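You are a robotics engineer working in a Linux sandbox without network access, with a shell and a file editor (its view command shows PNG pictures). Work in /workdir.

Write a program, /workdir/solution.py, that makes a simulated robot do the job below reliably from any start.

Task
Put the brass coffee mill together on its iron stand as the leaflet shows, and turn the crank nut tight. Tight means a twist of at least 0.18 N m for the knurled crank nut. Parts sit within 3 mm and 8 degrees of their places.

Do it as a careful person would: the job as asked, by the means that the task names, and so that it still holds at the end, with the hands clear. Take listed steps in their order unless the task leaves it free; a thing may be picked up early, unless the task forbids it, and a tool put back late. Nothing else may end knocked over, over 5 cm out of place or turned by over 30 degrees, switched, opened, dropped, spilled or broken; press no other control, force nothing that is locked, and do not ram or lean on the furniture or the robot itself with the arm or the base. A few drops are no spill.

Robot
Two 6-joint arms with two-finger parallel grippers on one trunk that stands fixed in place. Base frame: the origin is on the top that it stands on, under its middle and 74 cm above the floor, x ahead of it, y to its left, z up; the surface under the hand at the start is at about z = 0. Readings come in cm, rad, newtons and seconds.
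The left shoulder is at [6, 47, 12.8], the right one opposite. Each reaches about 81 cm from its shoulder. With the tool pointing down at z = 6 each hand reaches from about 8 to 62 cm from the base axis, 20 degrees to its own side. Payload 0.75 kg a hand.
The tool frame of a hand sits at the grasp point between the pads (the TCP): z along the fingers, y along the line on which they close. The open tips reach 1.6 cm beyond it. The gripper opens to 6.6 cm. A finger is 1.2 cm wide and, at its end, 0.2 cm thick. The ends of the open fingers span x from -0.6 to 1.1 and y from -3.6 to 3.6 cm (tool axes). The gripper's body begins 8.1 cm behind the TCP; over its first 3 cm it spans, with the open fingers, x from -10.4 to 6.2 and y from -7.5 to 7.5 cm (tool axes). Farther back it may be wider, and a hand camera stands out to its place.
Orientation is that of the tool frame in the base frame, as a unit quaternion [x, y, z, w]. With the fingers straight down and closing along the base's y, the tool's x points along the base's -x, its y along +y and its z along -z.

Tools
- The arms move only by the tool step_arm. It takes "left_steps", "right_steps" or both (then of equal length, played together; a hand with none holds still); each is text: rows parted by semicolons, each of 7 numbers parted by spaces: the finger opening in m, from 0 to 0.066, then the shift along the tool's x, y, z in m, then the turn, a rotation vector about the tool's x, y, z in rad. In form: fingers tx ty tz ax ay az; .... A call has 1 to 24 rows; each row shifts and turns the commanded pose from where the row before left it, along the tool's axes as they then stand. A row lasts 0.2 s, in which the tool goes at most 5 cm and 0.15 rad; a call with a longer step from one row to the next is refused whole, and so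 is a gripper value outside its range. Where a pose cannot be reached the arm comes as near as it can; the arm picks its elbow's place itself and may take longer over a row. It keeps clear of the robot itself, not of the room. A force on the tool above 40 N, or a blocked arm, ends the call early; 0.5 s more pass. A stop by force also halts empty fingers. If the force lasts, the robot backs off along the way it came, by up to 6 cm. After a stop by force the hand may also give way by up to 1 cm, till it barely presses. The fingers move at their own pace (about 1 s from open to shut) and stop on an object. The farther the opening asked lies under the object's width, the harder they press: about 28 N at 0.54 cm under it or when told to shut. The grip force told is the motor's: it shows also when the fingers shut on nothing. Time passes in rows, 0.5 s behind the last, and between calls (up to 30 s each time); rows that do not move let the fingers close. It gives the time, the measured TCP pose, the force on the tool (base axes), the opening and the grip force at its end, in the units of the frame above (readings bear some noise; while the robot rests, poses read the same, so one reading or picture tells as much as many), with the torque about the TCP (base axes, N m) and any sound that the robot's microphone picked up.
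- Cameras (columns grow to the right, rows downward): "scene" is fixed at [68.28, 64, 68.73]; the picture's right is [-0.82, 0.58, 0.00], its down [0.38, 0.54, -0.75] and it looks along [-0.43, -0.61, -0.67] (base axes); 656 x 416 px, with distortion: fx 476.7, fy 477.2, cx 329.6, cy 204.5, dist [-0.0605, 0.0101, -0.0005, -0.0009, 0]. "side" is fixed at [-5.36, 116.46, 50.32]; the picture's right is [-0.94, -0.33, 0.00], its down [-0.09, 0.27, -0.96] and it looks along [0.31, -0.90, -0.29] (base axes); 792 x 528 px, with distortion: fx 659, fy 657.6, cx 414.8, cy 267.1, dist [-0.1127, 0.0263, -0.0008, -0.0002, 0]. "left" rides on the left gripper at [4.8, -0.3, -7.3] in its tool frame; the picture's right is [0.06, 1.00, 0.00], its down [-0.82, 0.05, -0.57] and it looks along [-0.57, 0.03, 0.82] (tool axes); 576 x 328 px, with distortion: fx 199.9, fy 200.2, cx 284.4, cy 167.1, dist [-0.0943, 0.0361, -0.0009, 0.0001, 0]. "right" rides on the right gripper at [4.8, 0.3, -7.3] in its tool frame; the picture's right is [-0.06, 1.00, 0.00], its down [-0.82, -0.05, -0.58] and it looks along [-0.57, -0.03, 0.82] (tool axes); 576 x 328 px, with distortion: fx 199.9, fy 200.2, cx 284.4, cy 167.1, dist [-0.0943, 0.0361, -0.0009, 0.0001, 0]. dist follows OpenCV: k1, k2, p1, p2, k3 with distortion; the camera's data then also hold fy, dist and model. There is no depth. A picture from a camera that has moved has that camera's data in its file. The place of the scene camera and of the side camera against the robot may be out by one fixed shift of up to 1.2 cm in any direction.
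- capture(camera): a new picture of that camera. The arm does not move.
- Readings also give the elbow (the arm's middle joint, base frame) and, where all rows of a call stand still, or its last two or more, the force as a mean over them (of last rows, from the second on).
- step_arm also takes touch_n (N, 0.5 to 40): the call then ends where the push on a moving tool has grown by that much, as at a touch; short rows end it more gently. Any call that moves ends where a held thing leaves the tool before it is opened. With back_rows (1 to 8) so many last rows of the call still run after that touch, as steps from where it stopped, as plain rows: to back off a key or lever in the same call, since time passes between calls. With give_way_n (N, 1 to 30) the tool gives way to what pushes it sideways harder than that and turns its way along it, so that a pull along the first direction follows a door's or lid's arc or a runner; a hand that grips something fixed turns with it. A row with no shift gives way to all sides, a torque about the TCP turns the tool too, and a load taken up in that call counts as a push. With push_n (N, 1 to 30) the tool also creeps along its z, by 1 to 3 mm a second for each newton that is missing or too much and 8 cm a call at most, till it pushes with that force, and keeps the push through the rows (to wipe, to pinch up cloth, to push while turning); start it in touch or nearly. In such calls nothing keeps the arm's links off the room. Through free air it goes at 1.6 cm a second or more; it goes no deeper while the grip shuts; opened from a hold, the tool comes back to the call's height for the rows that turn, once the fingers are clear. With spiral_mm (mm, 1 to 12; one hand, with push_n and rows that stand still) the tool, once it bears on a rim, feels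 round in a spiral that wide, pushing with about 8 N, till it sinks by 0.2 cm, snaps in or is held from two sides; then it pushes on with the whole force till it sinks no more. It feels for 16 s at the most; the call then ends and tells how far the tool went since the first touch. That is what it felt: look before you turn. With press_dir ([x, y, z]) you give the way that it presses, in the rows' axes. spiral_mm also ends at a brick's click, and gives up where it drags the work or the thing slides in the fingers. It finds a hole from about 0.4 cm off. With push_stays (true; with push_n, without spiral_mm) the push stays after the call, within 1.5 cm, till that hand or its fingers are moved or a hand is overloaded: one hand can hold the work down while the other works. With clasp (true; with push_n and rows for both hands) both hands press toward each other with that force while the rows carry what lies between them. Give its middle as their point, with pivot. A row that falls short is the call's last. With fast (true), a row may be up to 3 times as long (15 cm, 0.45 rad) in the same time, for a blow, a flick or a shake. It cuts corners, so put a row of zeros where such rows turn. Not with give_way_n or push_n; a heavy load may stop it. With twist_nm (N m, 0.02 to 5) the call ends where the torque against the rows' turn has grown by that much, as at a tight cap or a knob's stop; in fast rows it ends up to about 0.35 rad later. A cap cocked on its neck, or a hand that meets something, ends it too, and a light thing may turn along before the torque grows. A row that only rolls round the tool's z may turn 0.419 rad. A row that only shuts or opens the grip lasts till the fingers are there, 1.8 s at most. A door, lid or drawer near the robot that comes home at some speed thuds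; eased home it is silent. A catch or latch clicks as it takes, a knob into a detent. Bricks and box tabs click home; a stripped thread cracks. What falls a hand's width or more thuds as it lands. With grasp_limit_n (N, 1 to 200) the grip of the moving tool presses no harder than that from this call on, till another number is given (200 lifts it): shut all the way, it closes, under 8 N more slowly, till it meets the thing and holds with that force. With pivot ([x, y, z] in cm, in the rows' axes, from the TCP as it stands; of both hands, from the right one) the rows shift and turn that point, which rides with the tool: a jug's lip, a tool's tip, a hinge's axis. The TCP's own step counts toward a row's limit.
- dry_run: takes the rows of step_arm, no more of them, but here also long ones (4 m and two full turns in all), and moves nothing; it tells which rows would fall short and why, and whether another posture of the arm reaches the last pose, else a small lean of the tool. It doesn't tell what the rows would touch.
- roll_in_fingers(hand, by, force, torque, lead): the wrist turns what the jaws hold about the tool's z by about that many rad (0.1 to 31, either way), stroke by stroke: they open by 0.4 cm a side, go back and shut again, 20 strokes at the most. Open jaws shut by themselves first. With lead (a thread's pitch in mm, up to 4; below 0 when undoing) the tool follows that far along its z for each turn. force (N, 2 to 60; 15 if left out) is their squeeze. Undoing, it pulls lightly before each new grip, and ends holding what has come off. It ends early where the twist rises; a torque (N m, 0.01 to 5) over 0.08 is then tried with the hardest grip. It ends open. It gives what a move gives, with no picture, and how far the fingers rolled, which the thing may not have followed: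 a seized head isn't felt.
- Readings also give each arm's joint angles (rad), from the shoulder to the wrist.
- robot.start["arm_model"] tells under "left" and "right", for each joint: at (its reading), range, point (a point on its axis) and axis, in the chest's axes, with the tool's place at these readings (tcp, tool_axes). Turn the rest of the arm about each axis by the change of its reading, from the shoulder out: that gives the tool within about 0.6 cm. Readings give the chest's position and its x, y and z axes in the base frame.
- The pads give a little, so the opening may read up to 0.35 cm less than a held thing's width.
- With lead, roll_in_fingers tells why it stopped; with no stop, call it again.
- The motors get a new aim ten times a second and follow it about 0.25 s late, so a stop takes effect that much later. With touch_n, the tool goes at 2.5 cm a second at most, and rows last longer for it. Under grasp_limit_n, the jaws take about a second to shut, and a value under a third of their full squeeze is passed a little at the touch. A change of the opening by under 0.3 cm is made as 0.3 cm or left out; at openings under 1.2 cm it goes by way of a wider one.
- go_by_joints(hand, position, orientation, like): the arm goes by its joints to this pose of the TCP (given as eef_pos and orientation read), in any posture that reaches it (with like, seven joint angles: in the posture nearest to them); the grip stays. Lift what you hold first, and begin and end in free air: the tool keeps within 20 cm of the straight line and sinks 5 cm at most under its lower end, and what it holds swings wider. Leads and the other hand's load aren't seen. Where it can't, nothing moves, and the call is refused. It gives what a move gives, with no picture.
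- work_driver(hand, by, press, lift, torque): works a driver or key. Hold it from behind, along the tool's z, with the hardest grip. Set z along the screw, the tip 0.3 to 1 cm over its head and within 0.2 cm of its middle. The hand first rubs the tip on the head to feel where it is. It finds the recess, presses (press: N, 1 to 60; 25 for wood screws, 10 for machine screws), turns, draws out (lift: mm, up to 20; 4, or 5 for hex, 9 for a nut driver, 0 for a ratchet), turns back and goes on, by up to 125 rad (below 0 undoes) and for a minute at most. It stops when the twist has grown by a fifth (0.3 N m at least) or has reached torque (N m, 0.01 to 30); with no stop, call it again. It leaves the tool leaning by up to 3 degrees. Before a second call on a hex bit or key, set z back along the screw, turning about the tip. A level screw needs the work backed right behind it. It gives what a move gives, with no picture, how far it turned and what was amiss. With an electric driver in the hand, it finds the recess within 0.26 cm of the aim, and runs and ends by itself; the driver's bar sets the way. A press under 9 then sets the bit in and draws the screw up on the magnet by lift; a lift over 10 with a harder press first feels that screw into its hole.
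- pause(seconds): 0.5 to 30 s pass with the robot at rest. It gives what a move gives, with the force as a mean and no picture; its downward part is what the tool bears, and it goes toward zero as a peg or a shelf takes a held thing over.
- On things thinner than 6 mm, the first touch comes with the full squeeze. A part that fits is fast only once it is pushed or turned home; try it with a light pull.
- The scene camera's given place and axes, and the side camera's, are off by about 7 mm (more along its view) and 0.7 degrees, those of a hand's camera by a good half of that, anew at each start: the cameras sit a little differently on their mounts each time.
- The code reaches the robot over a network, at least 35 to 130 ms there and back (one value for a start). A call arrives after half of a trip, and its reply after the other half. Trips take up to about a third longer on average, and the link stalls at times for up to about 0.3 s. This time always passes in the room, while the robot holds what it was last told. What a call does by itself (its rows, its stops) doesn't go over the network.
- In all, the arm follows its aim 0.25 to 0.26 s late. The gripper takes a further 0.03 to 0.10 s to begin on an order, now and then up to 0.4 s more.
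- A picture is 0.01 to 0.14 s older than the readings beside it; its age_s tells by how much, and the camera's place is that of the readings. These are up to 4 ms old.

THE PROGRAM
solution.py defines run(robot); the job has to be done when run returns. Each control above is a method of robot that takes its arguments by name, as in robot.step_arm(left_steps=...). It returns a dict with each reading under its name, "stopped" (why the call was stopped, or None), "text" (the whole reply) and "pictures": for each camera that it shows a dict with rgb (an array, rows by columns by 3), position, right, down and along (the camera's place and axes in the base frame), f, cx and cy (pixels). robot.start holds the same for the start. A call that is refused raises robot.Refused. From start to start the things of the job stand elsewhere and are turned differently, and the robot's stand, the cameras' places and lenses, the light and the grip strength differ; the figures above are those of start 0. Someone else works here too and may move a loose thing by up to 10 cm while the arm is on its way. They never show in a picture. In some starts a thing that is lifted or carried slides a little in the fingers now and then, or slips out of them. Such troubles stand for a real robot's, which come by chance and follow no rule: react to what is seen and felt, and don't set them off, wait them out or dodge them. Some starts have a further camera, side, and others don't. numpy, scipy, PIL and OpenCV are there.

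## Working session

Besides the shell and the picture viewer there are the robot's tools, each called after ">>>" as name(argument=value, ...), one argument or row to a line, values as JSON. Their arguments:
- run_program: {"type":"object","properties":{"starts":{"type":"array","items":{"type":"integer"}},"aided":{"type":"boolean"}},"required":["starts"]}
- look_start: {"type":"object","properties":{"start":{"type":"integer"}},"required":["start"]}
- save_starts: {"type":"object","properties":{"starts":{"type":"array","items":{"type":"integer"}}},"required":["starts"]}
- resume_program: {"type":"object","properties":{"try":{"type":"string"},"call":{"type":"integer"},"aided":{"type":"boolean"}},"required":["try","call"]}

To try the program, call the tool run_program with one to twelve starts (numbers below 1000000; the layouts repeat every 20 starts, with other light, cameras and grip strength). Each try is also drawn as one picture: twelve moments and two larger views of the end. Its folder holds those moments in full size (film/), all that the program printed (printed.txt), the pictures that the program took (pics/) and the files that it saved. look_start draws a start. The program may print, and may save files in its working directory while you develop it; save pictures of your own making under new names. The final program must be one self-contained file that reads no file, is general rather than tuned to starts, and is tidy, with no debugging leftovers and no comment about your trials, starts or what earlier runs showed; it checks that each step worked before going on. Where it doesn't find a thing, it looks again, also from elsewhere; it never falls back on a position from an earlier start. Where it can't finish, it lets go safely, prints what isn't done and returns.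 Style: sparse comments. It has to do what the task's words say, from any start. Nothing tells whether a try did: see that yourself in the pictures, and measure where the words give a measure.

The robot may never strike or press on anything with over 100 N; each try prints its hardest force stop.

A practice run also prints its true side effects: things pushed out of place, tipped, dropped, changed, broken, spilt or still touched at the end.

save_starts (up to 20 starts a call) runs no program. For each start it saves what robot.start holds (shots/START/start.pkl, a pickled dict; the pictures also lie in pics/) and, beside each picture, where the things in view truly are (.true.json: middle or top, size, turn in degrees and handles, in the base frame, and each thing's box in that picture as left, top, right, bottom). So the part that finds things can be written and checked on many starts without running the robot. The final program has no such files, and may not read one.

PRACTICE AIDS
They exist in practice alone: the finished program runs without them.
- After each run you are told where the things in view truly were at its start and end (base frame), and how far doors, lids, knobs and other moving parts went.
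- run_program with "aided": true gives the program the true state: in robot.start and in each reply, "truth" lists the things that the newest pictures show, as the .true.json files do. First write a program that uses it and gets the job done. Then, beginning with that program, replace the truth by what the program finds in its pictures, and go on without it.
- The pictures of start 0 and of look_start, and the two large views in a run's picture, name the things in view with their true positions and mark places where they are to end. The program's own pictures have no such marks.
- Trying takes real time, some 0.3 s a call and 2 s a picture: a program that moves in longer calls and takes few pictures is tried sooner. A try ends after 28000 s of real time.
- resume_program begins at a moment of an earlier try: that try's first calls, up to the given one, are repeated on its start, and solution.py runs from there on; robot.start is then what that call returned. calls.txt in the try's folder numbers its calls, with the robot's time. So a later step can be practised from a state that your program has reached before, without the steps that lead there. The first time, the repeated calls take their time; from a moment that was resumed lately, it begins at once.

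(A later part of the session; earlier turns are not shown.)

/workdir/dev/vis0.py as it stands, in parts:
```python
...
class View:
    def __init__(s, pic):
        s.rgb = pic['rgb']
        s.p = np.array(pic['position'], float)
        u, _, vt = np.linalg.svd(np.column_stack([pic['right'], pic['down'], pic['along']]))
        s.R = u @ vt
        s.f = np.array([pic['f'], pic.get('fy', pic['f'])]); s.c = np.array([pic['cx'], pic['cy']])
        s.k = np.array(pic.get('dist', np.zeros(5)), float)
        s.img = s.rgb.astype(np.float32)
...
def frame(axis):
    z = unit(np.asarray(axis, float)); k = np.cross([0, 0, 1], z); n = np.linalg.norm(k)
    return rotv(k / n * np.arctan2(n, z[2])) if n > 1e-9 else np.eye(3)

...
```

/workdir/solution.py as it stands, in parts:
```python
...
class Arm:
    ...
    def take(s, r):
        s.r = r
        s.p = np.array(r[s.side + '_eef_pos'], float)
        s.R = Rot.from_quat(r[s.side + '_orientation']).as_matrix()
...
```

View /workdir/pics/a.png

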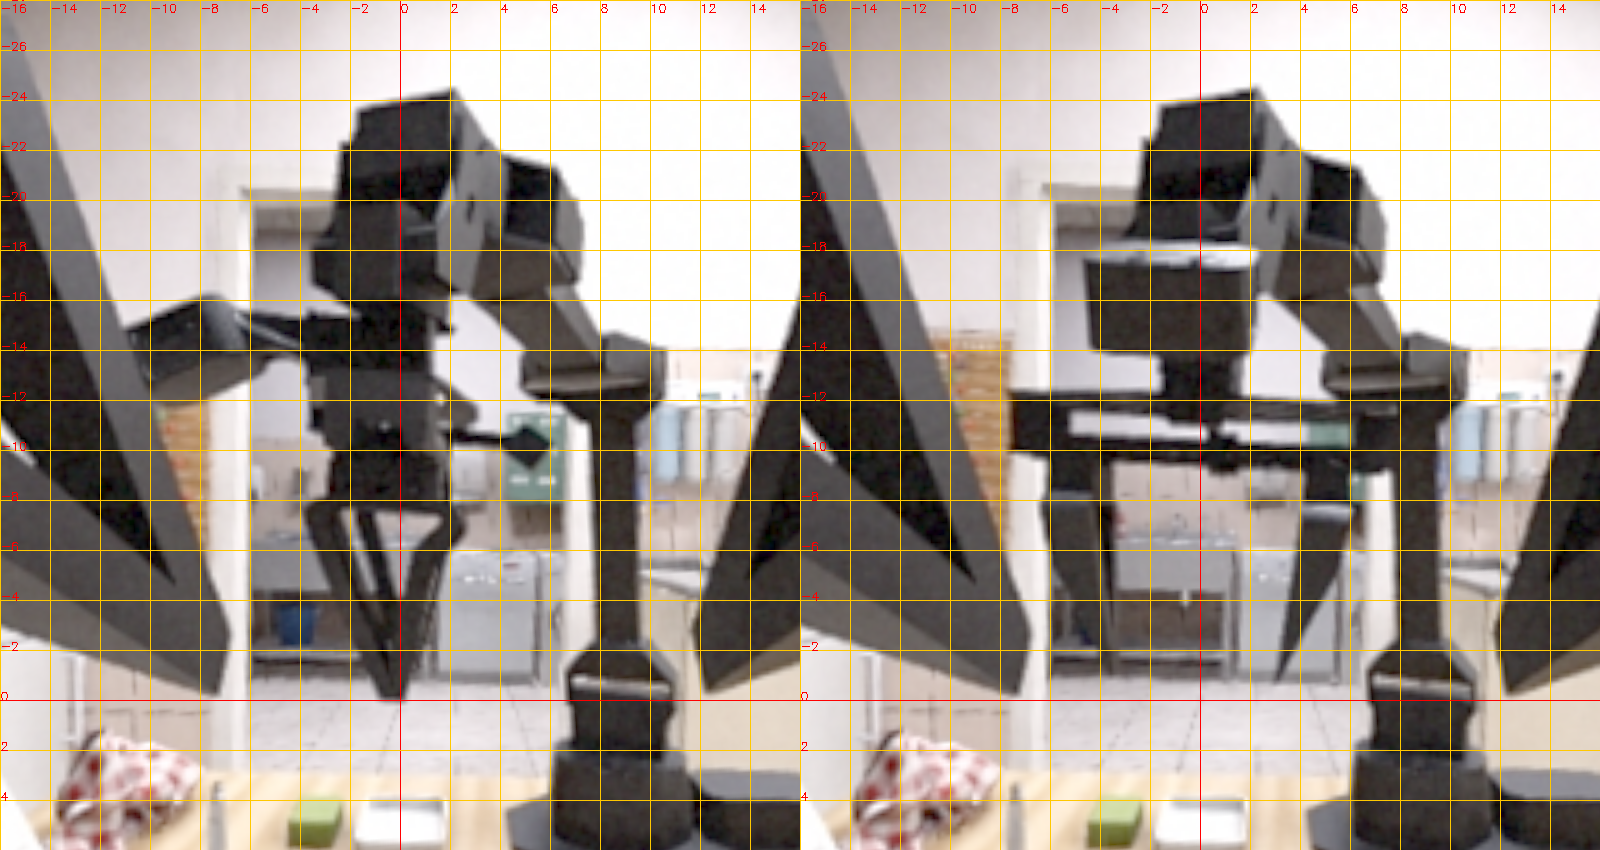

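```bash
mkdir -p /workdir/src && cd /workdir && cat > src/a_geom.py <<'EOF'
"""Assembles the brass coffee mill on its stand and tightens the crank nut. Lengths are in cm."""
import itertools

import cv2
import numpy as np
from scipy.optimize import linear_sum_assignment
from scipy.spatial.transform import Rotation

rng = np.random.default_rng(0)
UP = np.array([0.0, 0.0, 1.0])
DEG = np.pi / 180


class Trouble(Exception):
    """A step did not work out."""


# ---------------------------------------------------------------- geometry

def unit(v):
    return v / (np.linalg.norm(v, axis=-1, keepdims=True) + 1e-12)


def norm(v):
    return float(np.linalg.norm(v))


def wrap(a, period=2 * np.pi):
    return (a + period / 2) % period - period / 2


def rot(v):
    return cv2.Rodrigues(np.array(v, float))[0]


def rotvec(R):
    return Rotation.from_matrix(R).as_rotvec()


def rot_y(a):
    c, s = np.cos(a), np.sin(a)
    return np.array([[c, 0, s], [0, 1, 0], [-s, 0, c]])


def rot_z(a):
    c, s = np.cos(a), np.sin(a)
    return np.array([[c, -s, 0], [s, c, 0], [0, 0, 1]])


def pose(p=(0, 0, 0), R=np.eye(3)):
    T = np.eye(4)
    T[:3, :3], T[:3, 3] = R, p
    return T


def inv(T):
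    return pose(-T[:3, :3].T @ T[:3, 3], T[:3, :3].T)


def apply(T, P):
    return np.asarray(P, float) @ T[:3, :3].T + T[:3, 3]


def raised(T, dz):
    return pose((0, 0, dz)) @ T


def nudged(T, d):
    """T shifted by d[:3] and turned about its own origin by d[3:]."""
    return pose(T[:3, 3] + d[:3], rot(d[3:]) @ T[:3, :3])


def swing(a, b):
    """The shortest rotation that takes direction a to direction b."""
    k = np.cross(a, b)
    return rot(unit(k) * np.arctan2(norm(k), np.dot(a, b)))


def tilt(T):
    return float(np.arccos(np.clip(T[2, 2], -1, 1)))


def heading(T):
    R = swing(T[:3, 2], UP) @ T[:3, :3]
    return float(np.arctan2(R[1, 0], R[0, 0]))


def attitude(yaw, lean):
    """Tool axes with the fingers down, leaning out towards yaw, and closing on a level line."""
    return rot_z(yaw) @ rot_y(np.pi - lean)


EOF
cat > src/c_vision.py <<'EOF'
# ---------------------------------------------------------------- vision

class View:
    """A picture with its lens data; T is the camera's pose."""

    def __init__(self, pic):
        self.img = pic['rgb'].astype(np.float32)
        u, _, vt = np.linalg.svd(np.column_stack([pic['right'], pic['down'], pic['along']]))
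        self.T = pose(pic['position'], u @ vt)
        self.f = np.array([pic['f'], pic.get('fy', pic['f'])], float)
        self.c = np.array([pic['cx'], pic['cy']], float)
        self.dist = np.array(pic.get('dist', np.zeros(5)), float)
        self.size = np.array(self.img.shape[1::-1])
        self.hidden = np.zeros(self.img.shape[:2], np.float32)

    def project(self, P):
        q = (P - self.T[:3, 3]) @ self.T[:3, :3]
        z = np.maximum(q[..., 2], 1e-2)
        x, y = q[..., 0] / z, q[..., 1] / z
        r2 = np.minimum(x * x + y * y, 5.0)
        k1, k2, p1, p2, k3 = self.dist
        g = 1 + r2 * (k1 + r2 * (k2 + r2 * k3))
        return np.stack([x * g + 2 * p1 * x * y + p2 * (r2 + 2 * x * x),
                         y * g + p1 * (r2 + 2 * y * y) + 2 * p2 * x * y], -1) * self.f + self.c

    def rays(self, uv):
        K = np.array([[self.f[0], 0, self.c[0]], [0, self.f[1], self.c[1]], [0, 0, 1]])
        n = cv2.undistortPointsIter(np.array(uv, float).reshape(-1, 1, 2), K, self.dist, None, None, (3, 20, 1e-6))
        return unit(np.c_[n.reshape(-1, 2), np.ones(len(n))]) @ self.T[:3, :3].T

    def at(self, img, uv):
        uv = np.asarray(uv, np.float32)
        grid = uv.reshape(-1, uv.shape[-2], 2)
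        out = cv2.remap(img, grid, None, cv2.INTER_LINEAR, borderMode=cv2.BORDER_REPLICATE)
        return out.reshape(uv.shape[:-1] + img.shape[2:])

    def shows(self, uv, behind_fingers=True):
        inside = ((uv > 2) & (uv < self.size - 3)).all(-1)
        return inside & (self.at(self.hidden, uv) < 0.5) if behind_fingers else inside

    def mask_fingers(self, tool, width):
        for side in (-1, 1):
            outline = np.vstack([FINGER_SHADE[0], FINGER, FINGER_SHADE[1:]]) * [1, side, 1] + [0, side * width / 2, 0]
            fine = np.vstack([np.linspace(a, b, 8) for a, b in zip(outline, np.roll(outline, -1, 0))])
            cv2.fillPoly(self.hidden, [np.rint(self.project(apply(tool, fine))).astype(np.int32)], 1.0)
        self.hidden = cv2.dilate(self.hidden, np.ones((5, 5), np.uint8))


class Fit:
    """A shape's pose in one picture, with its information matrix and the share of its edges found."""

    def __init__(self, T, info, score, seen):
        self.T, self.info, self.score, self.seen = T, info, score, seen


def edge_strength(view, uv, normal, reach):
    """Edge strength along each point's normal, every half pixel from -reach to reach."""
    s = np.arange(-reach - 1, reach + 1.01, 0.5)
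    line = uv[:, None] + normal[:, None] * s[:, None]
    along = (normal[:, ::-1] * [1, -1])[:, None]
    before, on, after = (view.at(view.img, line + k * along) for k in (-1.2, 0, 1.2))
    I = (before + on + after) / 3
    across = np.linalg.norm(I[:, 3:-1] - I[:, 1:-3], axis=2)
    sideways = np.linalg.norm((after - before)[:, 2:-2], axis=2)
    gain = 10 / np.sqrt(I[:, 2:-2].mean(2) + 10)
    return across * gain, np.maximum(across - 0.5 * sideways, 0) * gain


def fit(view, shape, T, spread, others=(), held=False, tries=1500):
    """Fits a shape's edges to a picture. spread is a root of the covariance of the guess T."""
    spread = np.diag(spread) if np.ndim(spread) == 1 else spread
    prior = np.linalg.inv(spread @ spread.T)
    moved = np.zeros(6)
    reach = None
    for last in (0, 0, 0, 0, 1):
        eye = view.T[:3, 3]
        P, tangent, weight = shape.edges(apply(inv(T), eye), view.f[0] / (3.0 if reach is None else 2.0))
        P, tangent = apply(T, P), tangent @ T[:3, :3].T
        uv = view.project(P)
        ok = view.shows(uv, not held) if len(P) else np.zeros(0, bool)
        for other, where in others:
            ok[ok] = other.first_hit(apply(inv(where), eye), apply(inv(where), P[ok])) > 0.98
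        if ok.sum() < 12:
            return Fit(T, np.zeros((6, 6)), 0.0, 0)
        P, tangent, weight, uv = P[ok], tangent[ok], weight[ok], uv[ok]
        normal = unit(view.project(P + 0.01 * tangent) - uv)[:, ::-1] * [1, -1]
        J = np.stack([((view.project(P + 0.01 * e) - uv) * normal).sum(1) * 100 for e in np.eye(3)], 1)
        J = np.c_[J, np.cross(P - T[:3, 3], J)]
        sway = np.sqrt(((J @ spread) ** 2).sum(1).mean())
        reach = int(np.clip(2.5 * sway + 2, 3, 30)) if reach is None else max(2, reach // 3)
        strength, clean = edge_strength(view, uv, normal, reach)
        likely = clean / (clean + 15)
        d = np.zeros(6)
        if reach > 2:
            offsets = np.arange(len(P)) * likely.shape[1]
            scale = min(1.0, reach / (2.5 * sway))
            for level in range(4):
                guesses = d + rng.normal(size=(tries, 6)) @ spread.T * scale * 0.55 ** level
                guesses[0] = d
                table = cv2.GaussianBlur(likely, (0, 1), max(0.5, reach / 4 * 0.55 ** level)) * weight[:, None]
                index = np.clip(2 * (guesses @ J.T + reach) + 0.5, 0, likely.shape[1] - 1).astype(np.int32)
                cost = (((guesses + moved) @ prior) * (guesses + moved)).sum(1)
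                d = guesses[(table.take(index + offsets).sum(1) / weight.sum() - 0.003 * cost).argmax()]
        a, b, c = strength[:, :-2], strength[:, 1:-1], strength[:, 2:]
        peak = (b > a) & (b >= c)
        place = (np.arange(1, b.shape[1] + 1) + peak * 0.5 * (a - c) / np.minimum(a - 2 * b + c, -1e-6)) / 2 - reach
        for width in (1.5, 1.0, 0.7, 0.7, 0.55, 0.55):
            p = peak * likely[:, 1:-1] ** 2 * np.exp(-0.5 * ((place - (J @ d)[:, None]) / width) ** 2)
            total = p.sum(1) + 1e-9
            w = weight * total / (total + 0.08)
            info = (J * w[:, None]).T @ J
            d = np.linalg.solve(info + prior, J.T @ (w * (p * place).sum(1) / total) - prior @ moved)
        moved += d
        T = nudged(T, d)
        if reach == 2 and np.abs(J @ d).max() < 0.7:
            break
    result = Fit(T, info, w.sum() / weight.sum(), weight.sum())
    result.uv, result.w = uv + normal * (J @ d)[:, None], w / weight  # DEV
    return result


def find_fingers(views, width):
    """Shift of the fingers from where the camera's given mount puts them; views are in the tool frame."""
    P, tangent = [], []
    for side in (-1, 1):
        corners = FINGER * [1, side, 1] + [0, side * width / 2, 0]
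        for a, b, n in zip(corners, corners[1:], (24, 6, 24)):
            P.append(np.linspace(a, b, n + 2)[1:-1])
            tangent.append(np.tile(unit(a - b) * side, (n, 1)))
    P, tangent = np.vstack(P), np.vstack(tangent)
    view, light = views[0], np.mean([np.sqrt(v.img.max(2)) for v in views], 0)
    normal = unit(view.project(P + 0.01 * tangent) - view.project(P))[:, ::-1] * [1, -1]
    shift = np.zeros(3)
    for spread, gap in ((0.5, 4), (0.2, 2.5), (0.08, 1.5), (0.03, 0.8), (0.012, 0.6)):
        guesses = shift + rng.normal(size=(2000, 3)) * spread
        uv = view.project(P + guesses[:, None])
        contrast = np.clip(view.at(light, uv + normal * gap) - view.at(light, uv - normal * gap), -3, 6).mean(1)
        shift = guesses[contrast.argmax()]
    return shift


EOF
cat > src/b_shapes.py <<'EOF'
# ---------------------------------------------------------------- shapes

class Lathe:
    """A solid of revolution about an upright axis; outline is (radius, height), anticlockwise."""

    def __init__(self, outline, at=(0, 0, 0)):
        self.outline, self.at = outline, np.array(at, float)
        self.a = np.array(outline, float)
        self.e = np.roll(self.a, -1, 0) - self.a
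        self.n = unit(self.e[:, ::-1] * [1, -1])

    def moved(self, dz):
        return Lathe(self.outline, self.at + dz * UP)

    def hits(self, eye, D):
        """For each ray eye + t D and each face, the least t at which they meet."""
        c, a, e, n = eye - self.at, self.a, self.e, self.n
        w = (n * a).sum(1)
        u0, u1, k = w - n[:, 1] * c[2], -n[:, 1] * D[:, 2:], n[:, 0] ** 2
        A = k * (D[:, :2] ** 2).sum(1)[:, None] - u1 * u1
        B = k * (D[:, :2] @ c[:2])[:, None] - u0 * u1
        disc = B * B - A * (k * (c[:2] @ c[:2]) - u0 * u0)
        out = np.full(A.shape, np.inf)
        with np.errstate(all='ignore'):
            for sign in (1, -1):
                t = (sign * np.sqrt(np.maximum(disc, 0)) - B) / A
                r, z = np.hypot(c[0] + t * D[:, :1], c[1] + t * D[:, 1:2]), c[2] + t * D[:, 2:]
                f = ((r - a[:, 0]) * e[:, 0] + (z - a[:, 1]) * e[:, 1]) / (e * e).sum(1)
                on = (f >= 0) & (f <= 1) & (t > 0) & (np.abs(r * n[:, 0] + z * n[:, 1] - w) < 1e-3)
                out = np.where(on & (t < out), t, out)
        return out

    def lines(self, eye, density):
        """Points on outlines and creases as seen from the eye, their tangents, and which are outlines."""
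        c = eye - self.at
        far, towards = np.hypot(c[0], c[1]) + 1e-9, np.arctan2(c[1], c[0])
        for (r, z), e, n1, n2 in zip(self.a, self.e, np.roll(self.n, 1, 0), self.n):
            step = np.hypot(far, c[2] - z) / density
            if r > 0:
                phi = np.linspace(0, 2 * np.pi, max(12, int(2 * np.pi * r / step)), endpoint=False)
                f1, f2 = (n[0] * (far * np.cos(phi) - r) + n[1] * (c[2] - z) > 0 for n in (n1, n2))
                outline = (f1 != f2) & (n1[0] * n2[1] > n1[1] * n2[0])
                keep = outline | (f1 & f2 & (n1 @ n2 < 0.6))
                cos, sin = np.cos(phi[keep] + towards), np.sin(phi[keep] + towards)
                yield np.c_[r * cos, r * sin, z + 0 * cos] + self.at, np.c_[-sin, cos, 0 * cos], outline[keep]
            if n2[0] > 0.02 and abs(r - n2[1] * (c[2] - z) / n2[0]) < far:
                half = np.arccos((r - n2[1] * (c[2] - z) / n2[0]) / far)
                count = max(1, round(norm(e) / step))
                f = (np.arange(count) + 0.5) / count
                for phi in (towards + half, towards - half):
                    out = np.array([np.cos(phi), np.sin(phi)])
                    yield (np.c_[np.outer(r + f * e[0], out), z + f * e[1]] + self.at,
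                           np.tile(unit(np.r_[e[0] * out, e[1]]), (count, 1)), np.ones(count, bool))


class Box:
    def __init__(self, low, high):
        self.low, self.high = np.array(low, float), np.array(high, float)

    def moved(self, dz):
        return Box(self.low + dz * UP, self.high + dz * UP)

    def hits(self, eye, D):
        a, b = (self.low - eye) / (D + 1e-12), (self.high - eye) / (D + 1e-12)
        near, far = np.minimum(a, b).max(1), np.maximum(a, b).min(1)
        return np.where((near < far)[:, None], np.c_[near, far], np.inf)

    def lines(self, eye, density):
        ends = np.array([self.low, self.high])
        facing = np.array([eye < self.low, eye > self.high])
        for axis, s1, s2 in itertools.product(range(3), (0, 1), (0, 1)):
            i, j = (axis + 1) % 3, (axis + 2) % 3
            if facing[s1, i] or facing[s2, j]:
                count = max(1, round(np.ptp(ends[:, axis]) * density / norm(eye - ends.mean(0))))
                P = np.zeros((count, 3))
                P[:, i], P[:, j] = ends[s1, i], ends[s2, j]
                P[:, axis] = np.linspace(*ends[:, axis], 2 * count + 1)[1::2]
                yield P, np.tile(np.eye(3)[axis], (count, 1)), np.full(count, facing[s1, i] != facing[s2, j])


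class Shape:
    def __init__(self, *solids):
        self.solids = solids

    def hits(self, eye, P):
        return np.hstack([solid.hits(eye, P - eye) for solid in self.solids])

    def first_hit(self, eye, P):
        """How far along the way from the eye to each point the shape is first met."""
        return self.hits(eye, P).min(1)

    def edges(self, eye, density):
        """Visible edge points with their tangents and weights."""
        lines = [line for solid in self.solids for line in solid.lines(eye, density)]
        P, tangent, outline = (np.concatenate(column) for column in zip(*lines))
        gap = (self.hits(eye, P) - 1) * np.linalg.norm(P - eye, axis=1)[:, None]
        visible = gap.min(1) > -0.12
        outer = outline & ~((gap > 0.25) & np.isfinite(gap)).any(1)
        return P[visible], tangent[visible], (0.4 + 0.3 * outline + 0.3 * outer)[visible]


EOF
cat > src/b_sizes.py <<'EOF'
# Each part's origin is the middle of its foot.
SHAPES = {
    'stand': Shape(Lathe([(0, 0), (5.5, 0), (5.5, 0.8), (5.1, 1.2), (3.4, 1.5), (3.2, 3.6), (2.75, 3.6), (2.6, 3.4), (2.6, 1.3), (0, 1.3)])),
    'cup': Shape(Lathe([(0, 0), (2.35, 0), (2.55, 0.2), (2.55, 4.8), (2.3, 4.8), (2.3, 0.3), (0, 0.3)])),
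    'housing': Shape(Lathe([(1.85, 0), (2.1, 0), (2.25, 0.2), (2.25, 0.6), (2.55, 0.6), (2.55, 2.6), (2.3, 2.6), (2.3, 1.2), (1.85, 1.2)]),
                     Lathe([(0.55, 0), (1.15, 0), (1.15, 1.2), (0.55, 1.2)])),
    'spindle': Shape(Lathe([(0, 0), (0.5, 0), (0.5, 1), (1.4, 1), (1.4, 1.2), (0.7, 2.8), (0.5, 2.8), (0.5, 12), (0.3, 12), (0.3, 13.7), (0, 13.7)])),
    'ring': Shape(Lathe([(1.5, 0), (2.05, 0), (2.2, 0.15), (2.2, 2.25), (2.05, 2.4), (1.75, 2.4)])),
    'barrel': Shape(Lathe([(2.3, 0), (2.55, 0), (2.55, 7), (2.3, 7)])),
    'bearing': Shape(Lathe([(1.85, 0), (2.1, 0), (2.25, 0.2), (2.25, 0.5), (2.55, 0.5), (2.55, 0.9), (1.85, 0.9)]),
                     Lathe([(0.55, 0), (0.9, 0), (0.9, 2.6), (0.75, 2.8), (0.55, 2.8)])),
    'cover': Shape(Lathe([(1.0, 0), (2.55, 0), (2.55, 0.5), (2.3, 1.0), (1.8, 1.4), (1.0, 1.7)])),
    'crank': Shape(Lathe([(0, 0), (1.05, 0), (1.05, 0.9), (0, 0.9)]), Box((0.9, -0.55, 0), (7.9, 0.55, 0.35)),
                   Lathe([(0, 0.35), (0.6, 0.35), (0.85, 0.8), (0.85, 2.7), (0.5, 3.3), (0, 3.3)], (7.4, 0, 0))),
    'nut': Shape(Lathe([(0, 0), (1.3, 0), (1.3, 1.1), (0.9, 1.55), (0.45, 1.75), (0, 1.8)])),
}

# A finger's outline as its camera sees it, in the tool frame with the jaws shut, and the rest of what it hides.
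FINGER = np.array([(1.88, 2.57, -3.76), (0.86, 0.04, 1.63), (-0.11, -0.01, 1.5), (-2.6, 0.7, -5.07)])
FINGER_SHADE = np.array([(2.6, 4.5, -4.6), (-3.2, 1.0, -6.5), (-1.0, 6.0, -6.5)])


EOF
cat > src/d_arm.py <<'EOF'
# ---------------------------------------------------------------- arm

UPPER, FORE, HAND, KINK = 30.594, 30.0, 19.97, 0.1974
Q_LOW = np.array([-2.9, -1.6, 0.5, -2.0, 0.3, -2.9])
Q_HIGH = np.array([2.9, 1.17, 2.75, 2.0, 2.12, 2.9])
STIFFNESS = np.array([43, 265, 227, 10.4, 37, 10.4])  # N m / rad
SLACK = np.array([5, 8, 10, 2, 2, 3]) * 1e-3  # how far friction lets each joint trail
# Doubt about the joints' zeros, their sag under gravity and the turn of the camera on its mount.
FLAW_SD = np.array([0.02, 0.02, 0.025, 0.05, 0.04, 0.05, 0.02, 0.02, 0.015, 0.008, 0.008, 0.008])


def chain(shoulder, q):
    """The tool's pose, and a point and the direction of each joint's axis."""
    A = rot_z(q[0])
    F = A @ rot_y(q[1] + q[2])
    G = F @ rot_z(q[3])
    R = G @ rot_y(q[4]) @ rot_z(q[5])
    elbow = shoulder + A @ rot_y(q[1] + KINK)[:, 2] * UPPER
    wrist = elbow + F[:, 2] * FORE
    return (pose(wrist + R[:, 2] * HAND, R), np.array([shoulder, shoulder, elbow, wrist, wrist, wrist]),
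            np.array([UP, A[:, 1], A[:, 1], F[:, 2], G[:, 1], R[:, 2]]))


def solve(shoulder, T):
    """Joint angles for a tool pose, elbow up; the arm is stretched out where the pose is too far."""
    w = T[:3, 3] - T[:3, 2] * HAND - shoulder
    d = np.clip(norm(w), 2.0, UPPER + FORE)
    turn, slope = np.arctan2(w[1], w[0]), np.arctan2(np.hypot(w[0], w[1]), w[2])
    a = slope - np.arccos(min(1, (UPPER ** 2 + d * d - FORE ** 2) / (2 * UPPER * d)))
    b = slope + np.arccos(min(1, (FORE ** 2 + d * d - UPPER ** 2) / (2 * FORE * d)))
    M = (rot_z(turn) @ rot_y(b)).T @ T[:3, :3]
    return np.array([turn, a - KINK, b - a + KINK, np.arctan2(M[1, 2], M[0, 2]),
                     np.arccos(np.clip(M[2, 2], -1, 1)), np.arctan2(M[2, 1], -M[2, 0])])


def flaw_basis(q):
    """How the joints' true angles depend on the arm's flaws."""
    B = np.eye(6, 9)
    B[1, 6] = (UPPER * np.sin(q[1] + KINK) + FORE * np.sin(q[1] + q[2])) / 50
    B[2, 7] = np.sin(q[1] + q[2])
    B[4, 8] = np.sin(q[1] + q[2] + q[4])
    return B


class Arm:
    def __init__(self, robot, side):
        self.robot, self.side = robot, side
        start = robot.start
        self.shoulder = np.array(start['arm_model'][side]['point'][1]) + start['chest position']
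        self.flaws = np.zeros(12)
        self.read(start)
        self.aim, self.lag, self.way = self.q.copy(), np.zeros(6), np.zeros(6)
        self.opening = self.width
        self.mount = inv(self.reading) @ View(start['pictures'][side]).T

    def read(self, reply):
        self.reply = reply
        R = Rotation.from_quat(reply[self.side + '_orientation']).as_matrix()
        self.reading = pose(reply[self.side + '_eef_pos'], R)
        self.q = solve(self.shoulder, self.reading)
        self.width = reply[self.side + '_width']

    def true_chain(self, q):
        return chain(self.shoulder, q + flaw_basis(q) @ self.flaws[:9])

    @property
    def tool(self):
        return self.true_chain(self.q)[0]

    def camera(self, q):
        """The camera's pose, turned on its mount about the grasp point, where the fingers fix it."""
        return self.true_chain(q)[0] @ pose(R=rot(self.flaws[9:])) @ self.mount

    def jacobian(self, q, point):
        _, points, axes = self.true_chain(q)
        return np.vstack([np.cross(axes, point - points).T, axes.T])

    def joints(self, T):
        true = solve(self.shoulder, T)
        q = true - flaw_basis(true) @ self.flaws[:9]
        return true - flaw_basis(q) @ self.flaws[:9]

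    def reaches(self, T):
        q = self.joints(T)
        return bool(((q > Q_LOW) & (q < Q_HIGH)).all()) and q[2] + flaw_basis(q)[2] @ self.flaws[:9] > 0.4

    def play(self, aims, **options):
        """Sends the arm through these joint aims, one row each; says whether it ran through."""
        rows = []
        for aim in aims:
            a, b = (chain(self.shoulder, q)[0] for q in (self.aim, aim))
            step = inv(a) @ b
            turn = rotvec(step[:3, :3])
            n = int(max(norm(step[:3, 3]) / 4.8, norm(turn) / 0.145)) + 1
            for i in range(n):
                rows.append(np.r_[self.opening / 100, rot(-turn * i / n) @ step[:3, 3] / n / 100, turn / n])
            self.aim = np.array(aim)
        for k in range(0, len(rows), 24):
            text = '; '.join(' '.join('%.7f' % v for v in row) for row in rows[k:k + 24])
            self.read(self.robot.step_arm(**{self.side + '_steps': text}, **options))
            if self.reply['stopped']:
                self.resync()
                return False
        return True

    def resync(self):
        self.aim, self.lag, self.way = self.q.copy(), np.zeros(6), np.zeros(6)

    def follow(self, path, free=True):
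        """Moves through these joint angles, leading each joint by as much as it trails."""
        aims, last = [], self.q
        for q in path:
            way = np.where(np.abs(q - last) > 6e-4, np.sign(q - last), self.way)
            self.lag = self.lag + (way - self.way) * SLACK
            self.way, last = way, q
            aims.append(q + self.lag)
        done = self.play(aims)
        if done and free:
            self.lag = self.aim - self.q
            if np.abs(self.lag).max() > 0.08:
                self.resync()
                return False
        return done

    def line(self, T, step=2.0):
        """Joint angles along the straight way to T."""
        now = self.tool
        d = np.r_[T[:3, 3] - now[:3, 3], rotvec(T[:3, :3] @ now[:3, :3].T)]
        n = int(max(norm(d[:3]) / step, norm(d[3:]) / (0.04 * step))) + 1
        return [self.joints(nudged(now, d * (i + 1) / n)) for i in range(n)]

    def wrist_step(self, q, point, shift):
        """The change of the light wrist joints that shifts a point of the tool sideways."""
        J = self.jacobian(q, apply(self.true_chain(q)[0], point))[[0, 1, 5], 3:]
        return np.r_[0, 0, 0, np.linalg.solve(J.T @ J + 1e-3 * np.eye(3), J.T @ np.r_[shift[:2], 0])]

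    def settle(self, T, point=(0, 0, 0), within=0.05, height=0.12):
        """Brings a point of the tool to where it lies in the pose T."""
        for _ in range(7):
            now = self.tool
            miss = apply(T, point) - apply(now, point)
            skew = norm(rotvec(T[:3, :3] @ now[:3, :3].T))
            if abs(miss[2]) > height or norm(miss[:2]) > 0.3 or skew > 1.2 * DEG:
                self.follow(self.line(T, 1.5))
            elif norm(miss[:2]) > within:
                self.follow([self.q + self.wrist_step(self.q, point, miss)])
            else:
                break
        return norm(apply(T, point) - apply(self.tool, point))

    def jaws(self, opening, **options):
        self.opening = float(np.clip(opening, 0, 6.6))
        return self.play([self.aim], **options)

    def look(self):
        view = View(self.robot.capture(camera=self.side)['pictures'][self.side])
        view.arm, view.q, view.T = self, self.q.copy(), self.camera(self.q)
        view.mask_fingers(self.tool, self.width)
        return view

    def find_mount(self, views):
        for view in views:
            view.T = self.mount
        self.mount = pose(-find_fingers(views, self.width)) @ self.mount


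EOF
cat > src/e_map.py <<'EOF'
# ---------------------------------------------------------------- map

class Spot:
    """A resting pose of a part, refined by every sighting until the part is moved."""

    def __init__(self, T, floor=None):
        self.T, self.floor = T, floor


class Survey:
    """Estimates the parts' poses together with the flaws of both arms from all sightings."""

    NOISE = np.diag([0.12, 0.12, 0.12, 0.009, 0.009, 0.009]) ** 2

    def __init__(self, arms):
        self.arms, self.sightings = arms, []

    def add(self, view, found, spot):
        info = np.linalg.inv(np.linalg.inv(found.info / 4 + 1e-3 * np.eye(6)) + self.NOISE)
        self.sightings.append((view.arm, view.q, inv(view.T) @ found.T, info, spot))

    def update(self):
        spots = list({id(s[4]): s[4] for s in self.sightings}.values())
        column = {id(spot): 24 + 6 * i for i, spot in enumerate(spots)}
        for _ in range(3):
            H, g = np.eye(24 + 6 * len(spots)) * 1e-3, np.zeros(24 + 6 * len(spots))
            H[:24, :24] += np.diag(np.tile(FLAW_SD, 2) ** -2)
            g[:24] -= np.concatenate([arm.flaws / FLAW_SD ** 2 for arm in self.arms])
            for arm, q, seen, info, spot in self.sightings:
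                T, tool = arm.camera(q) @ seen, arm.true_chain(q)[0]
                miss = np.r_[spot.T[:3, 3] - T[:3, 3], np.cross(T[:3, 2], spot.T[:3, 2])]
                level = np.eye(6)
                level[3:, 3:] -= np.outer(T[:3, 2], T[:3, 2])
                mount = np.vstack([np.cross(tool[:3, :3].T, T[:3, 3] - tool[:3, 3]).T, tool[:3, :3]])
                J = level @ np.hstack([arm.jacobian(q, T[:3, 3]) @ flaw_basis(q), mount, -np.eye(6)])
                index = np.r_[12 * self.arms.index(arm) + np.arange(12), column[id(spot)] + np.arange(6)]
                W = info / (1 + miss @ info @ miss / 12)
                H[np.ix_(index, index)] += J.T @ W @ J
                g[index] += J.T @ W @ miss
            for spot in spots:
                if spot.floor is not None:
                    index = column[id(spot)] + np.arange(2, 5)
                    weight = np.array([0.03, 0.002, 0.002]) ** -2
                    H[index, index] += weight
                    g[index] += weight * np.r_[spot.floor - spot.T[2, 3], np.cross(spot.T[:3, 2], UP)[:2]]
            self.covariance = np.linalg.inv(H)
            d = self.covariance @ g
            for i, arm in enumerate(self.arms):
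                arm.flaws = arm.flaws + d[12 * i:12 * i + 12]
            for spot in spots:
                spot.T = nudged(spot.T, d[column[id(spot)]:][:6])


EOF
cat > dev/devlib.py <<'EOF'

# ---- DEV helpers
import pickle, time
np.set_printoptions(suppress=True, linewidth=200, precision=2)
NAMES = dict(stand='iron mill stand', cup='brass grounds cup', housing='brass burr housing', spindle='steel burr spindle', ring='steel ring burr', barrel='engraved hopper barrel', bearing='spoked spindle bearing', cover='domed mill cover', crank='brass mill crank', nut='knurled crank nut')
SHORT = {v: k for k, v in NAMES.items()}
HEIGHT = dict(stand=3.6, cup=4.8, housing=2.6, spindle=13.7, ring=2.4, barrel=7.0, bearing=2.8, cover=1.7, crank=3.3, nut=1.8)
LOG, TRUTH, TAG = [], {}, ['']
class Spy:
    def __init__(s, robot):
        s.robot, s.start, s.Refused, s.n = robot, robot.start, robot.Refused, 0
        s.last = robot.start; s.note(robot.start)
    def note(s, r):
        for t in r.get('truth') or []:
            if t['name'] in SHORT: TRUTH[SHORT[t['name']]] = t
    def __getattr__(s, name):
        def call(**kw):
            r = getattr(s.robot, name)(**kw); s.n += 1; s.note(r)
            if 'left_eef_pos' in r: s.last = r
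            if r.get('stopped'): print('   STOPPED', name, r['stopped'])
            snd = [l for l in r.get('text', '').split('\n') if not l.startswith(('left', 'right', 'chest', 't:', 'taken')) and l != r.get('stopped')]
            if snd: print('   TEXT', snd)
            if name == 'capture':
                c = kw['camera']
                LOG.append(dict(tag=TAG[0], call=s.n, cam=c, pic=r['pictures'][c], truth={k: dict(v) for k, v in TRUTH.items()}, read={k: v for k, v in s.last.items() if k not in ('pictures', 'truth', 'text')}))
            return r
        return call
def dump(): pickle.dump(LOG, open('log.pkl', 'wb'))
def tstr(n):
    t = TRUTH[n]; return '%s c%s tilt %s yaw %s z%s' % (n, t['centre'], t['tilt'], t['yaw'], t['foot_top_z'])
def tpose(n, truth=None):
    t = (truth or TRUTH)[n]; c = np.array(t['centre'], float); c[2] -= HEIGHT[n] / 2
    R = rot_z(t['yaw'] * DEG)
    if n == 'crank': c -= R[:, 0] * 3.6
    return pose(c, R)
EOF
cat > dev/exp1.py <<'EOF'

def overlay(view, fits):
    im = cv2.resize(view.img.astype(np.uint8), None, fx=3, fy=3, interpolation=cv2.INTER_CUBIC)
    for f in fits:
        if not hasattr(f, 'uv'): continue
        for (u, v), w in zip(f.uv, f.w):
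            cv2.circle(im, (int(((u + .5) * 3 - .5) * 16), int(((v + .5) * 3 - .5) * 16)), 14, (0, 255, 0) if w > 0.5 else (0, 100, 255), -1, cv2.LINE_AA, 4)
    cv2.imwrite('ov_%03d.jpg' % len(LOG), cv2.cvtColor(np.ascontiguousarray(im[::-1, ::-1][150:, 380:-380]), cv2.COLOR_RGB2BGR))

def run(robot):
    try: main(Spy(robot))
    finally: dump()

def main(robot):
    arms = [Arm(robot, 'left'), Arm(robot, 'right')]
    L, R = arms
    for a in arms:
        a.find_mount([View(robot.start['pictures'][a.side])]); print(a.mount[:3, 3])
    S = Survey(arms)
    def az(a, p): return np.arctan2(p[1] - a.shoulder[1], p[0] - a.shoulder[0])
    def sight(a, names, wide=False):
        v = a.look(); fs = []
        for n in names:
            T = tpose(n)
            f = max((fit(v, SHAPES[n], T, [.9, .9, .6, .06, .06, 1e-3] if wide else [.3, .3, .3, .02, .02, 1e-3]) for _ in range(4 if wide else 1)), key=lambda f: f.score)
            print('   sight', a.side, n, f.T[:3, 3] - T[:3, 3], '%.1f' % (tilt(f.T) / DEG), '%.2f' % f.score); fs.append(f)
            if f.score > 0.55: S.add(v, f, spots.setdefault(n, Spot(T, T[2, 3])))
        S.update(); overlay(v, fs)
    spots = {}
    def park(a):
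        a.follow(a.line(raised(a.tool, max(0, 24 - a.tool[2, 3]))))
        p = np.array([20, a.shoulder[1] * 0.6, 27]); a.follow(a.line(pose(p, attitude(az(a, p), 0.2)), 3))
    def over(a, p, lean, z, back=0):
        R_ = attitude(az(a, p), lean * DEG)
        return pose(np.r_[p[:2], z] - back * R_[:, 2], R_)
    park(R)
    for a, names in ((L, ['barrel', 'cup', 'stand']), (R, ['ring', 'stand'])):
        for k, n in enumerate(names):
            for lean, z in ((0, 17), (30, 14)):
                a.follow(a.line(over(a, tpose(n)[:3, 3], lean, z, 2), 3)); TAG[0] = 'calib ' + n
                sight(a, [n], k == 0)
        park(a); print(a.flaws / DEG)
    placed = ['stand']
    def tower():
        z0 = TRUTH['stand']['foot_top_z'][0]
        return Shape(*[s.moved(TRUTH[n]['foot_top_z'][0] - z0) for n in placed for s in SHAPES[n].solids])
    def lower(a, point, dz, steps, guard=True):
        line = apply(a.tool, point)
        for k in range(steps):
            now = a.tool; q = a.joints(raised(now, -dz))
            if guard is True or k < guard: q = q + a.wrist_step(q, point, line - apply(now, point))
            z0 = apply(now, point)[2]
            lag = a.lag.copy()
            a.follow([q])
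            p = apply(a.tool, point)
            print('     lower', p - line, 'lag', a.lag * 1e3, 'F', a.reply[a.side + '_contact_force'], a.width)
            if z0 - p[2] < 0.3 * dz and k: stall += 1
            else: stall = 0
            if stall >= 3: break
    for a, n, zg, lean, w, zh in ((L, 'cup', 4.2, 20, 6.6, 5.6), (L, 'housing', 2.4, 20, 6.6, 8.0), (R, 'spindle', 8.0, 30, 3.0, 10.5)):
        T = tpose(n); p = T[:3, 3]
        a.jaws(w)
        a.follow(a.line(over(a, p, lean, 24), 3))
        G = over(a, p, lean, p[2] + zg)
        G[:3, 3] -= G[:3, 0] * 0.35
        pre = raised(G, 3.5) if n != 'spindle' else nudged(G, np.r_[-4 * G[:3, 2], 0, 0, 0])
        a.follow(a.line(pre)); TAG[0] = 'pre ' + n
        v = a.look(); f = fit(v, SHAPES[n], T, [.3, .3, .3, .02, .02, 1e-3]); overlay(v, [f])
        print('pick', n, f.T[:3, 3] - p, f.score, tstr(n))
        G[:3, 3] += f.T[:3, 3] - p
        print(' settle', a.settle(G, within=0.08, height=0.2))
        a.jaws(0); print(' width', a.width, a.reply[a.side + '_grip_force'], tstr(n))
        hold = inv(a.tool) @ f.T
        a.follow(a.line(raised(a.tool, 4), 1.0)); TAG[0] = 'held ' + n
        v = a.look(); f = fit(v, SHAPES[n], a.tool @ hold, [.2, .2, .2, .05, .05, 1e-3], held=True); overlay(v, [f])
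        print(' held', (inv(a.tool) @ f.T)[:3, 3] - hold[:3, 3], f.score, f.T[:3, 3], tilt(f.T) / DEG, tstr(n)); hold = inv(a.tool) @ f.T
        a.follow(a.line(raised(a.tool, 13 - f.T[2, 3])))
        stand = tpose('stand')
        def target(base, z):
            part = a.tool @ hold
            Rw = rot_z(az(a, base[:3, 3]) - az(a, part[:3, 3])) @ swing(part[:3, 2], UP) @ part[:3, :3]
            return pose(np.r_[base[:2, 3], z], Rw) @ inv(hold)
        a.follow(a.line(target(stand, 13), 3)); a.follow(a.line(target(stand, zh), 1.5))
        for k in range(4):
            TAG[0] = 'hover ' + n
            v = a.look(); stand = tpose('stand')
            f = fit(v, SHAPES[n], a.tool @ hold, [.1, .1, .1, .03, .03, 1e-3], held=True); hold = inv(a.tool) @ f.T
            g = fit(v, tower(), stand, [.3, .3, .2, .01, .01, 1e-3], others=[(SHAPES[n], f.T)]); overlay(v, [f, g])
            axis = g.T[:3, 3] + g.T[:3, 2] * (f.T[2, 3] - g.T[2, 3] - 0.8)
            print(' hover', (f.T[:3, 3] - axis)[:2], 'tower', g.T[:3, 3], '%.1f %.1f' % (tilt(f.T) / DEG, tilt(g.T) / DEG), '%.2f %.2f' % (f.score, g.score), tstr(n), tstr('stand'))
            if norm((f.T[:3, 3] - axis)[:2]) < 0.06: break
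            print(' settle', a.settle(target(pose(axis), zh), hold[:3, 3], height=0.4))
        lower(a, hold[:3, 3], 0.3, 22, 4)
        TAG[0] = 'seated ' + n; a.look(); print(' pressed', tstr(n), tstr('stand'))
        a.resync(); a.aim = a.aim
        a.jaws(w); TAG[0] = 'released ' + n; a.look(); print(' released', tstr(n))
        placed.append(n)
        a.follow(a.line(raised(a.tool, 3) if n != 'spindle' else nudged(a.tool, np.r_[-5 * a.tool[:3, 2], 0, 0, 0]), 1))
        a.look()
        if n != 'cup': park(a)
        else: a.follow(a.line(raised(a.tool, 10)))
    print([tstr(n) for n in placed])
EOF
cat > mk.sh <<'EOF'
#!/bin/bash
# usage: mk.sh extra files...
cd /workdir; cat src/*.py "$@" > solution.py; python3 -m py_compile solution.py
EOF
chmod +x mk.sh; ./mk.sh dev/devlib.py dev/exp1.py; ls src
```

```text
a_geom.py
b_shapes.py
b_sizes.py
c_vision.py
d_arm.py
e_map.py
```

>>> run_program(
  starts=[3],
  aided=true,
)

```text
start 3: the program crashed; ended at 0 s after 1 calls; force stops 0; side effects: none; picture: runs/008_start3/film.png
truly, at the start (base frame, cm): iron mill stand middle [29.0, -3.0, 3.0], turned -90.0 degrees; brass grounds cup middle [21.7, 12.3, 3.6], turned -41.0 degrees; brass burr housing middle [24.0, 20.0, 2.5], turned -90.0 degrees; steel burr spindle middle [39.0, -16.0, 8.4], turned -90.0 degrees; steel ring burr middle [18.7, -8.8, 2.4], turned -43.0 degrees; engraved hopper barrel middle [42.4, -3.8, 4.7], turned -88.0 degrees; spoked spindle bearing middle [37.4, 20.6, 2.6], turned -54.0 degrees; domed mill cover middle [24.0, -26.0, 2.1], turned -90.0 degrees; brass mill crank middle [38.6, -24.5, 2.9], turned 0.0 degrees; knurled crank nut middle [34.1, -11.7, 2.1], turned -105.0 degrees; white prep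 board middle [32.0, -3.0, 1.3], turned -90.0 degrees; coffee mill leaflet middle [58.3, -4.5, 13.3], turned -90.0 degrees; olive soap middle [39.0, -46.0, 1.4], turned -90.0 degrees; oblong dish middle [31.0, -46.0, 1.0], turned -90.0 degrees
truly, at the end (base frame, cm): iron mill stand middle [29.0, -3.0, 3.0], turned -90.0 degrees; brass grounds cup middle [21.7, 12.3, 3.6], turned -41.0 degrees; brass burr housing middle [24.0, 20.0, 2.5], turned -90.0 degrees; steel burr spindle middle [39.0, -16.0, 8.4], turned -90.0 degrees; steel ring burr middle [18.7, -8.8, 2.4], turned -43.0 degrees; engraved hopper barrel middle [42.4, -3.8, 4.7], turned -88.0 degrees; spoked spindle bearing middle [37.4, 20.6, 2.6], turned -54.0 degrees; domed mill cover middle [24.0, -26.0, 2.1], turned -90.0 degrees; brass mill crank middle [38.6, -24.5, 2.9], turned 0.0 degrees; knurled crank nut middle [34.1, -11.7, 2.1], turned -105.0 degrees; white prep board middle [32.0, -3.0, 1.3], turned -90.0 degrees; coffee mill leaflet middle [58.3, -4.5, 13.3], turned -90.0 degrees; olive soap middle [39.0, -46.0, 1.4], turned -90.0 degrees; oblong dish middle [31.0, -46.0, 1.0], turned -90.0 degrees
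[ 4.8  -0.49 -7.51]
[ 5.03  0.52 -7.08]
Traceback (most recent call last):
  File "solution.py", line 621, in run
    try: main(Spy(robot))
         ~~~~^^^^^^^^^^^^
  File "solution.py", line 646, in main
    park(R)
    ~~~~^^^
  File "solution.py", line 641, in park
    a.follow(a.line(raised(a.tool, max(0, 24 - a.tool[2, 3]))))
    ~~~~~~~~^^^^^^^^^^^^^^^^^^^^^^^^^^^^^^^^^^^^^^^^^^^^^^^^^^^
  File "solution.py", line 473, in follow
    done = self.play(aims)
  File "solution.py", line 456, in play
    self.read(self.robot.step_arm(**{self.side + '_steps': text}, **options))
              ~~~~~~~~~~~~~~~~~~~^^^^^^^^^^^^^^^^^^^^^^^^^^^^^^^^^^^^^^^^^^^
  File "solution.py", line 593, in call
    r = getattr(s.robot, name)(**kw); s.n += 1; s.note(r)
Refused: 0.0661 is not a number from 0 to 0.066
```

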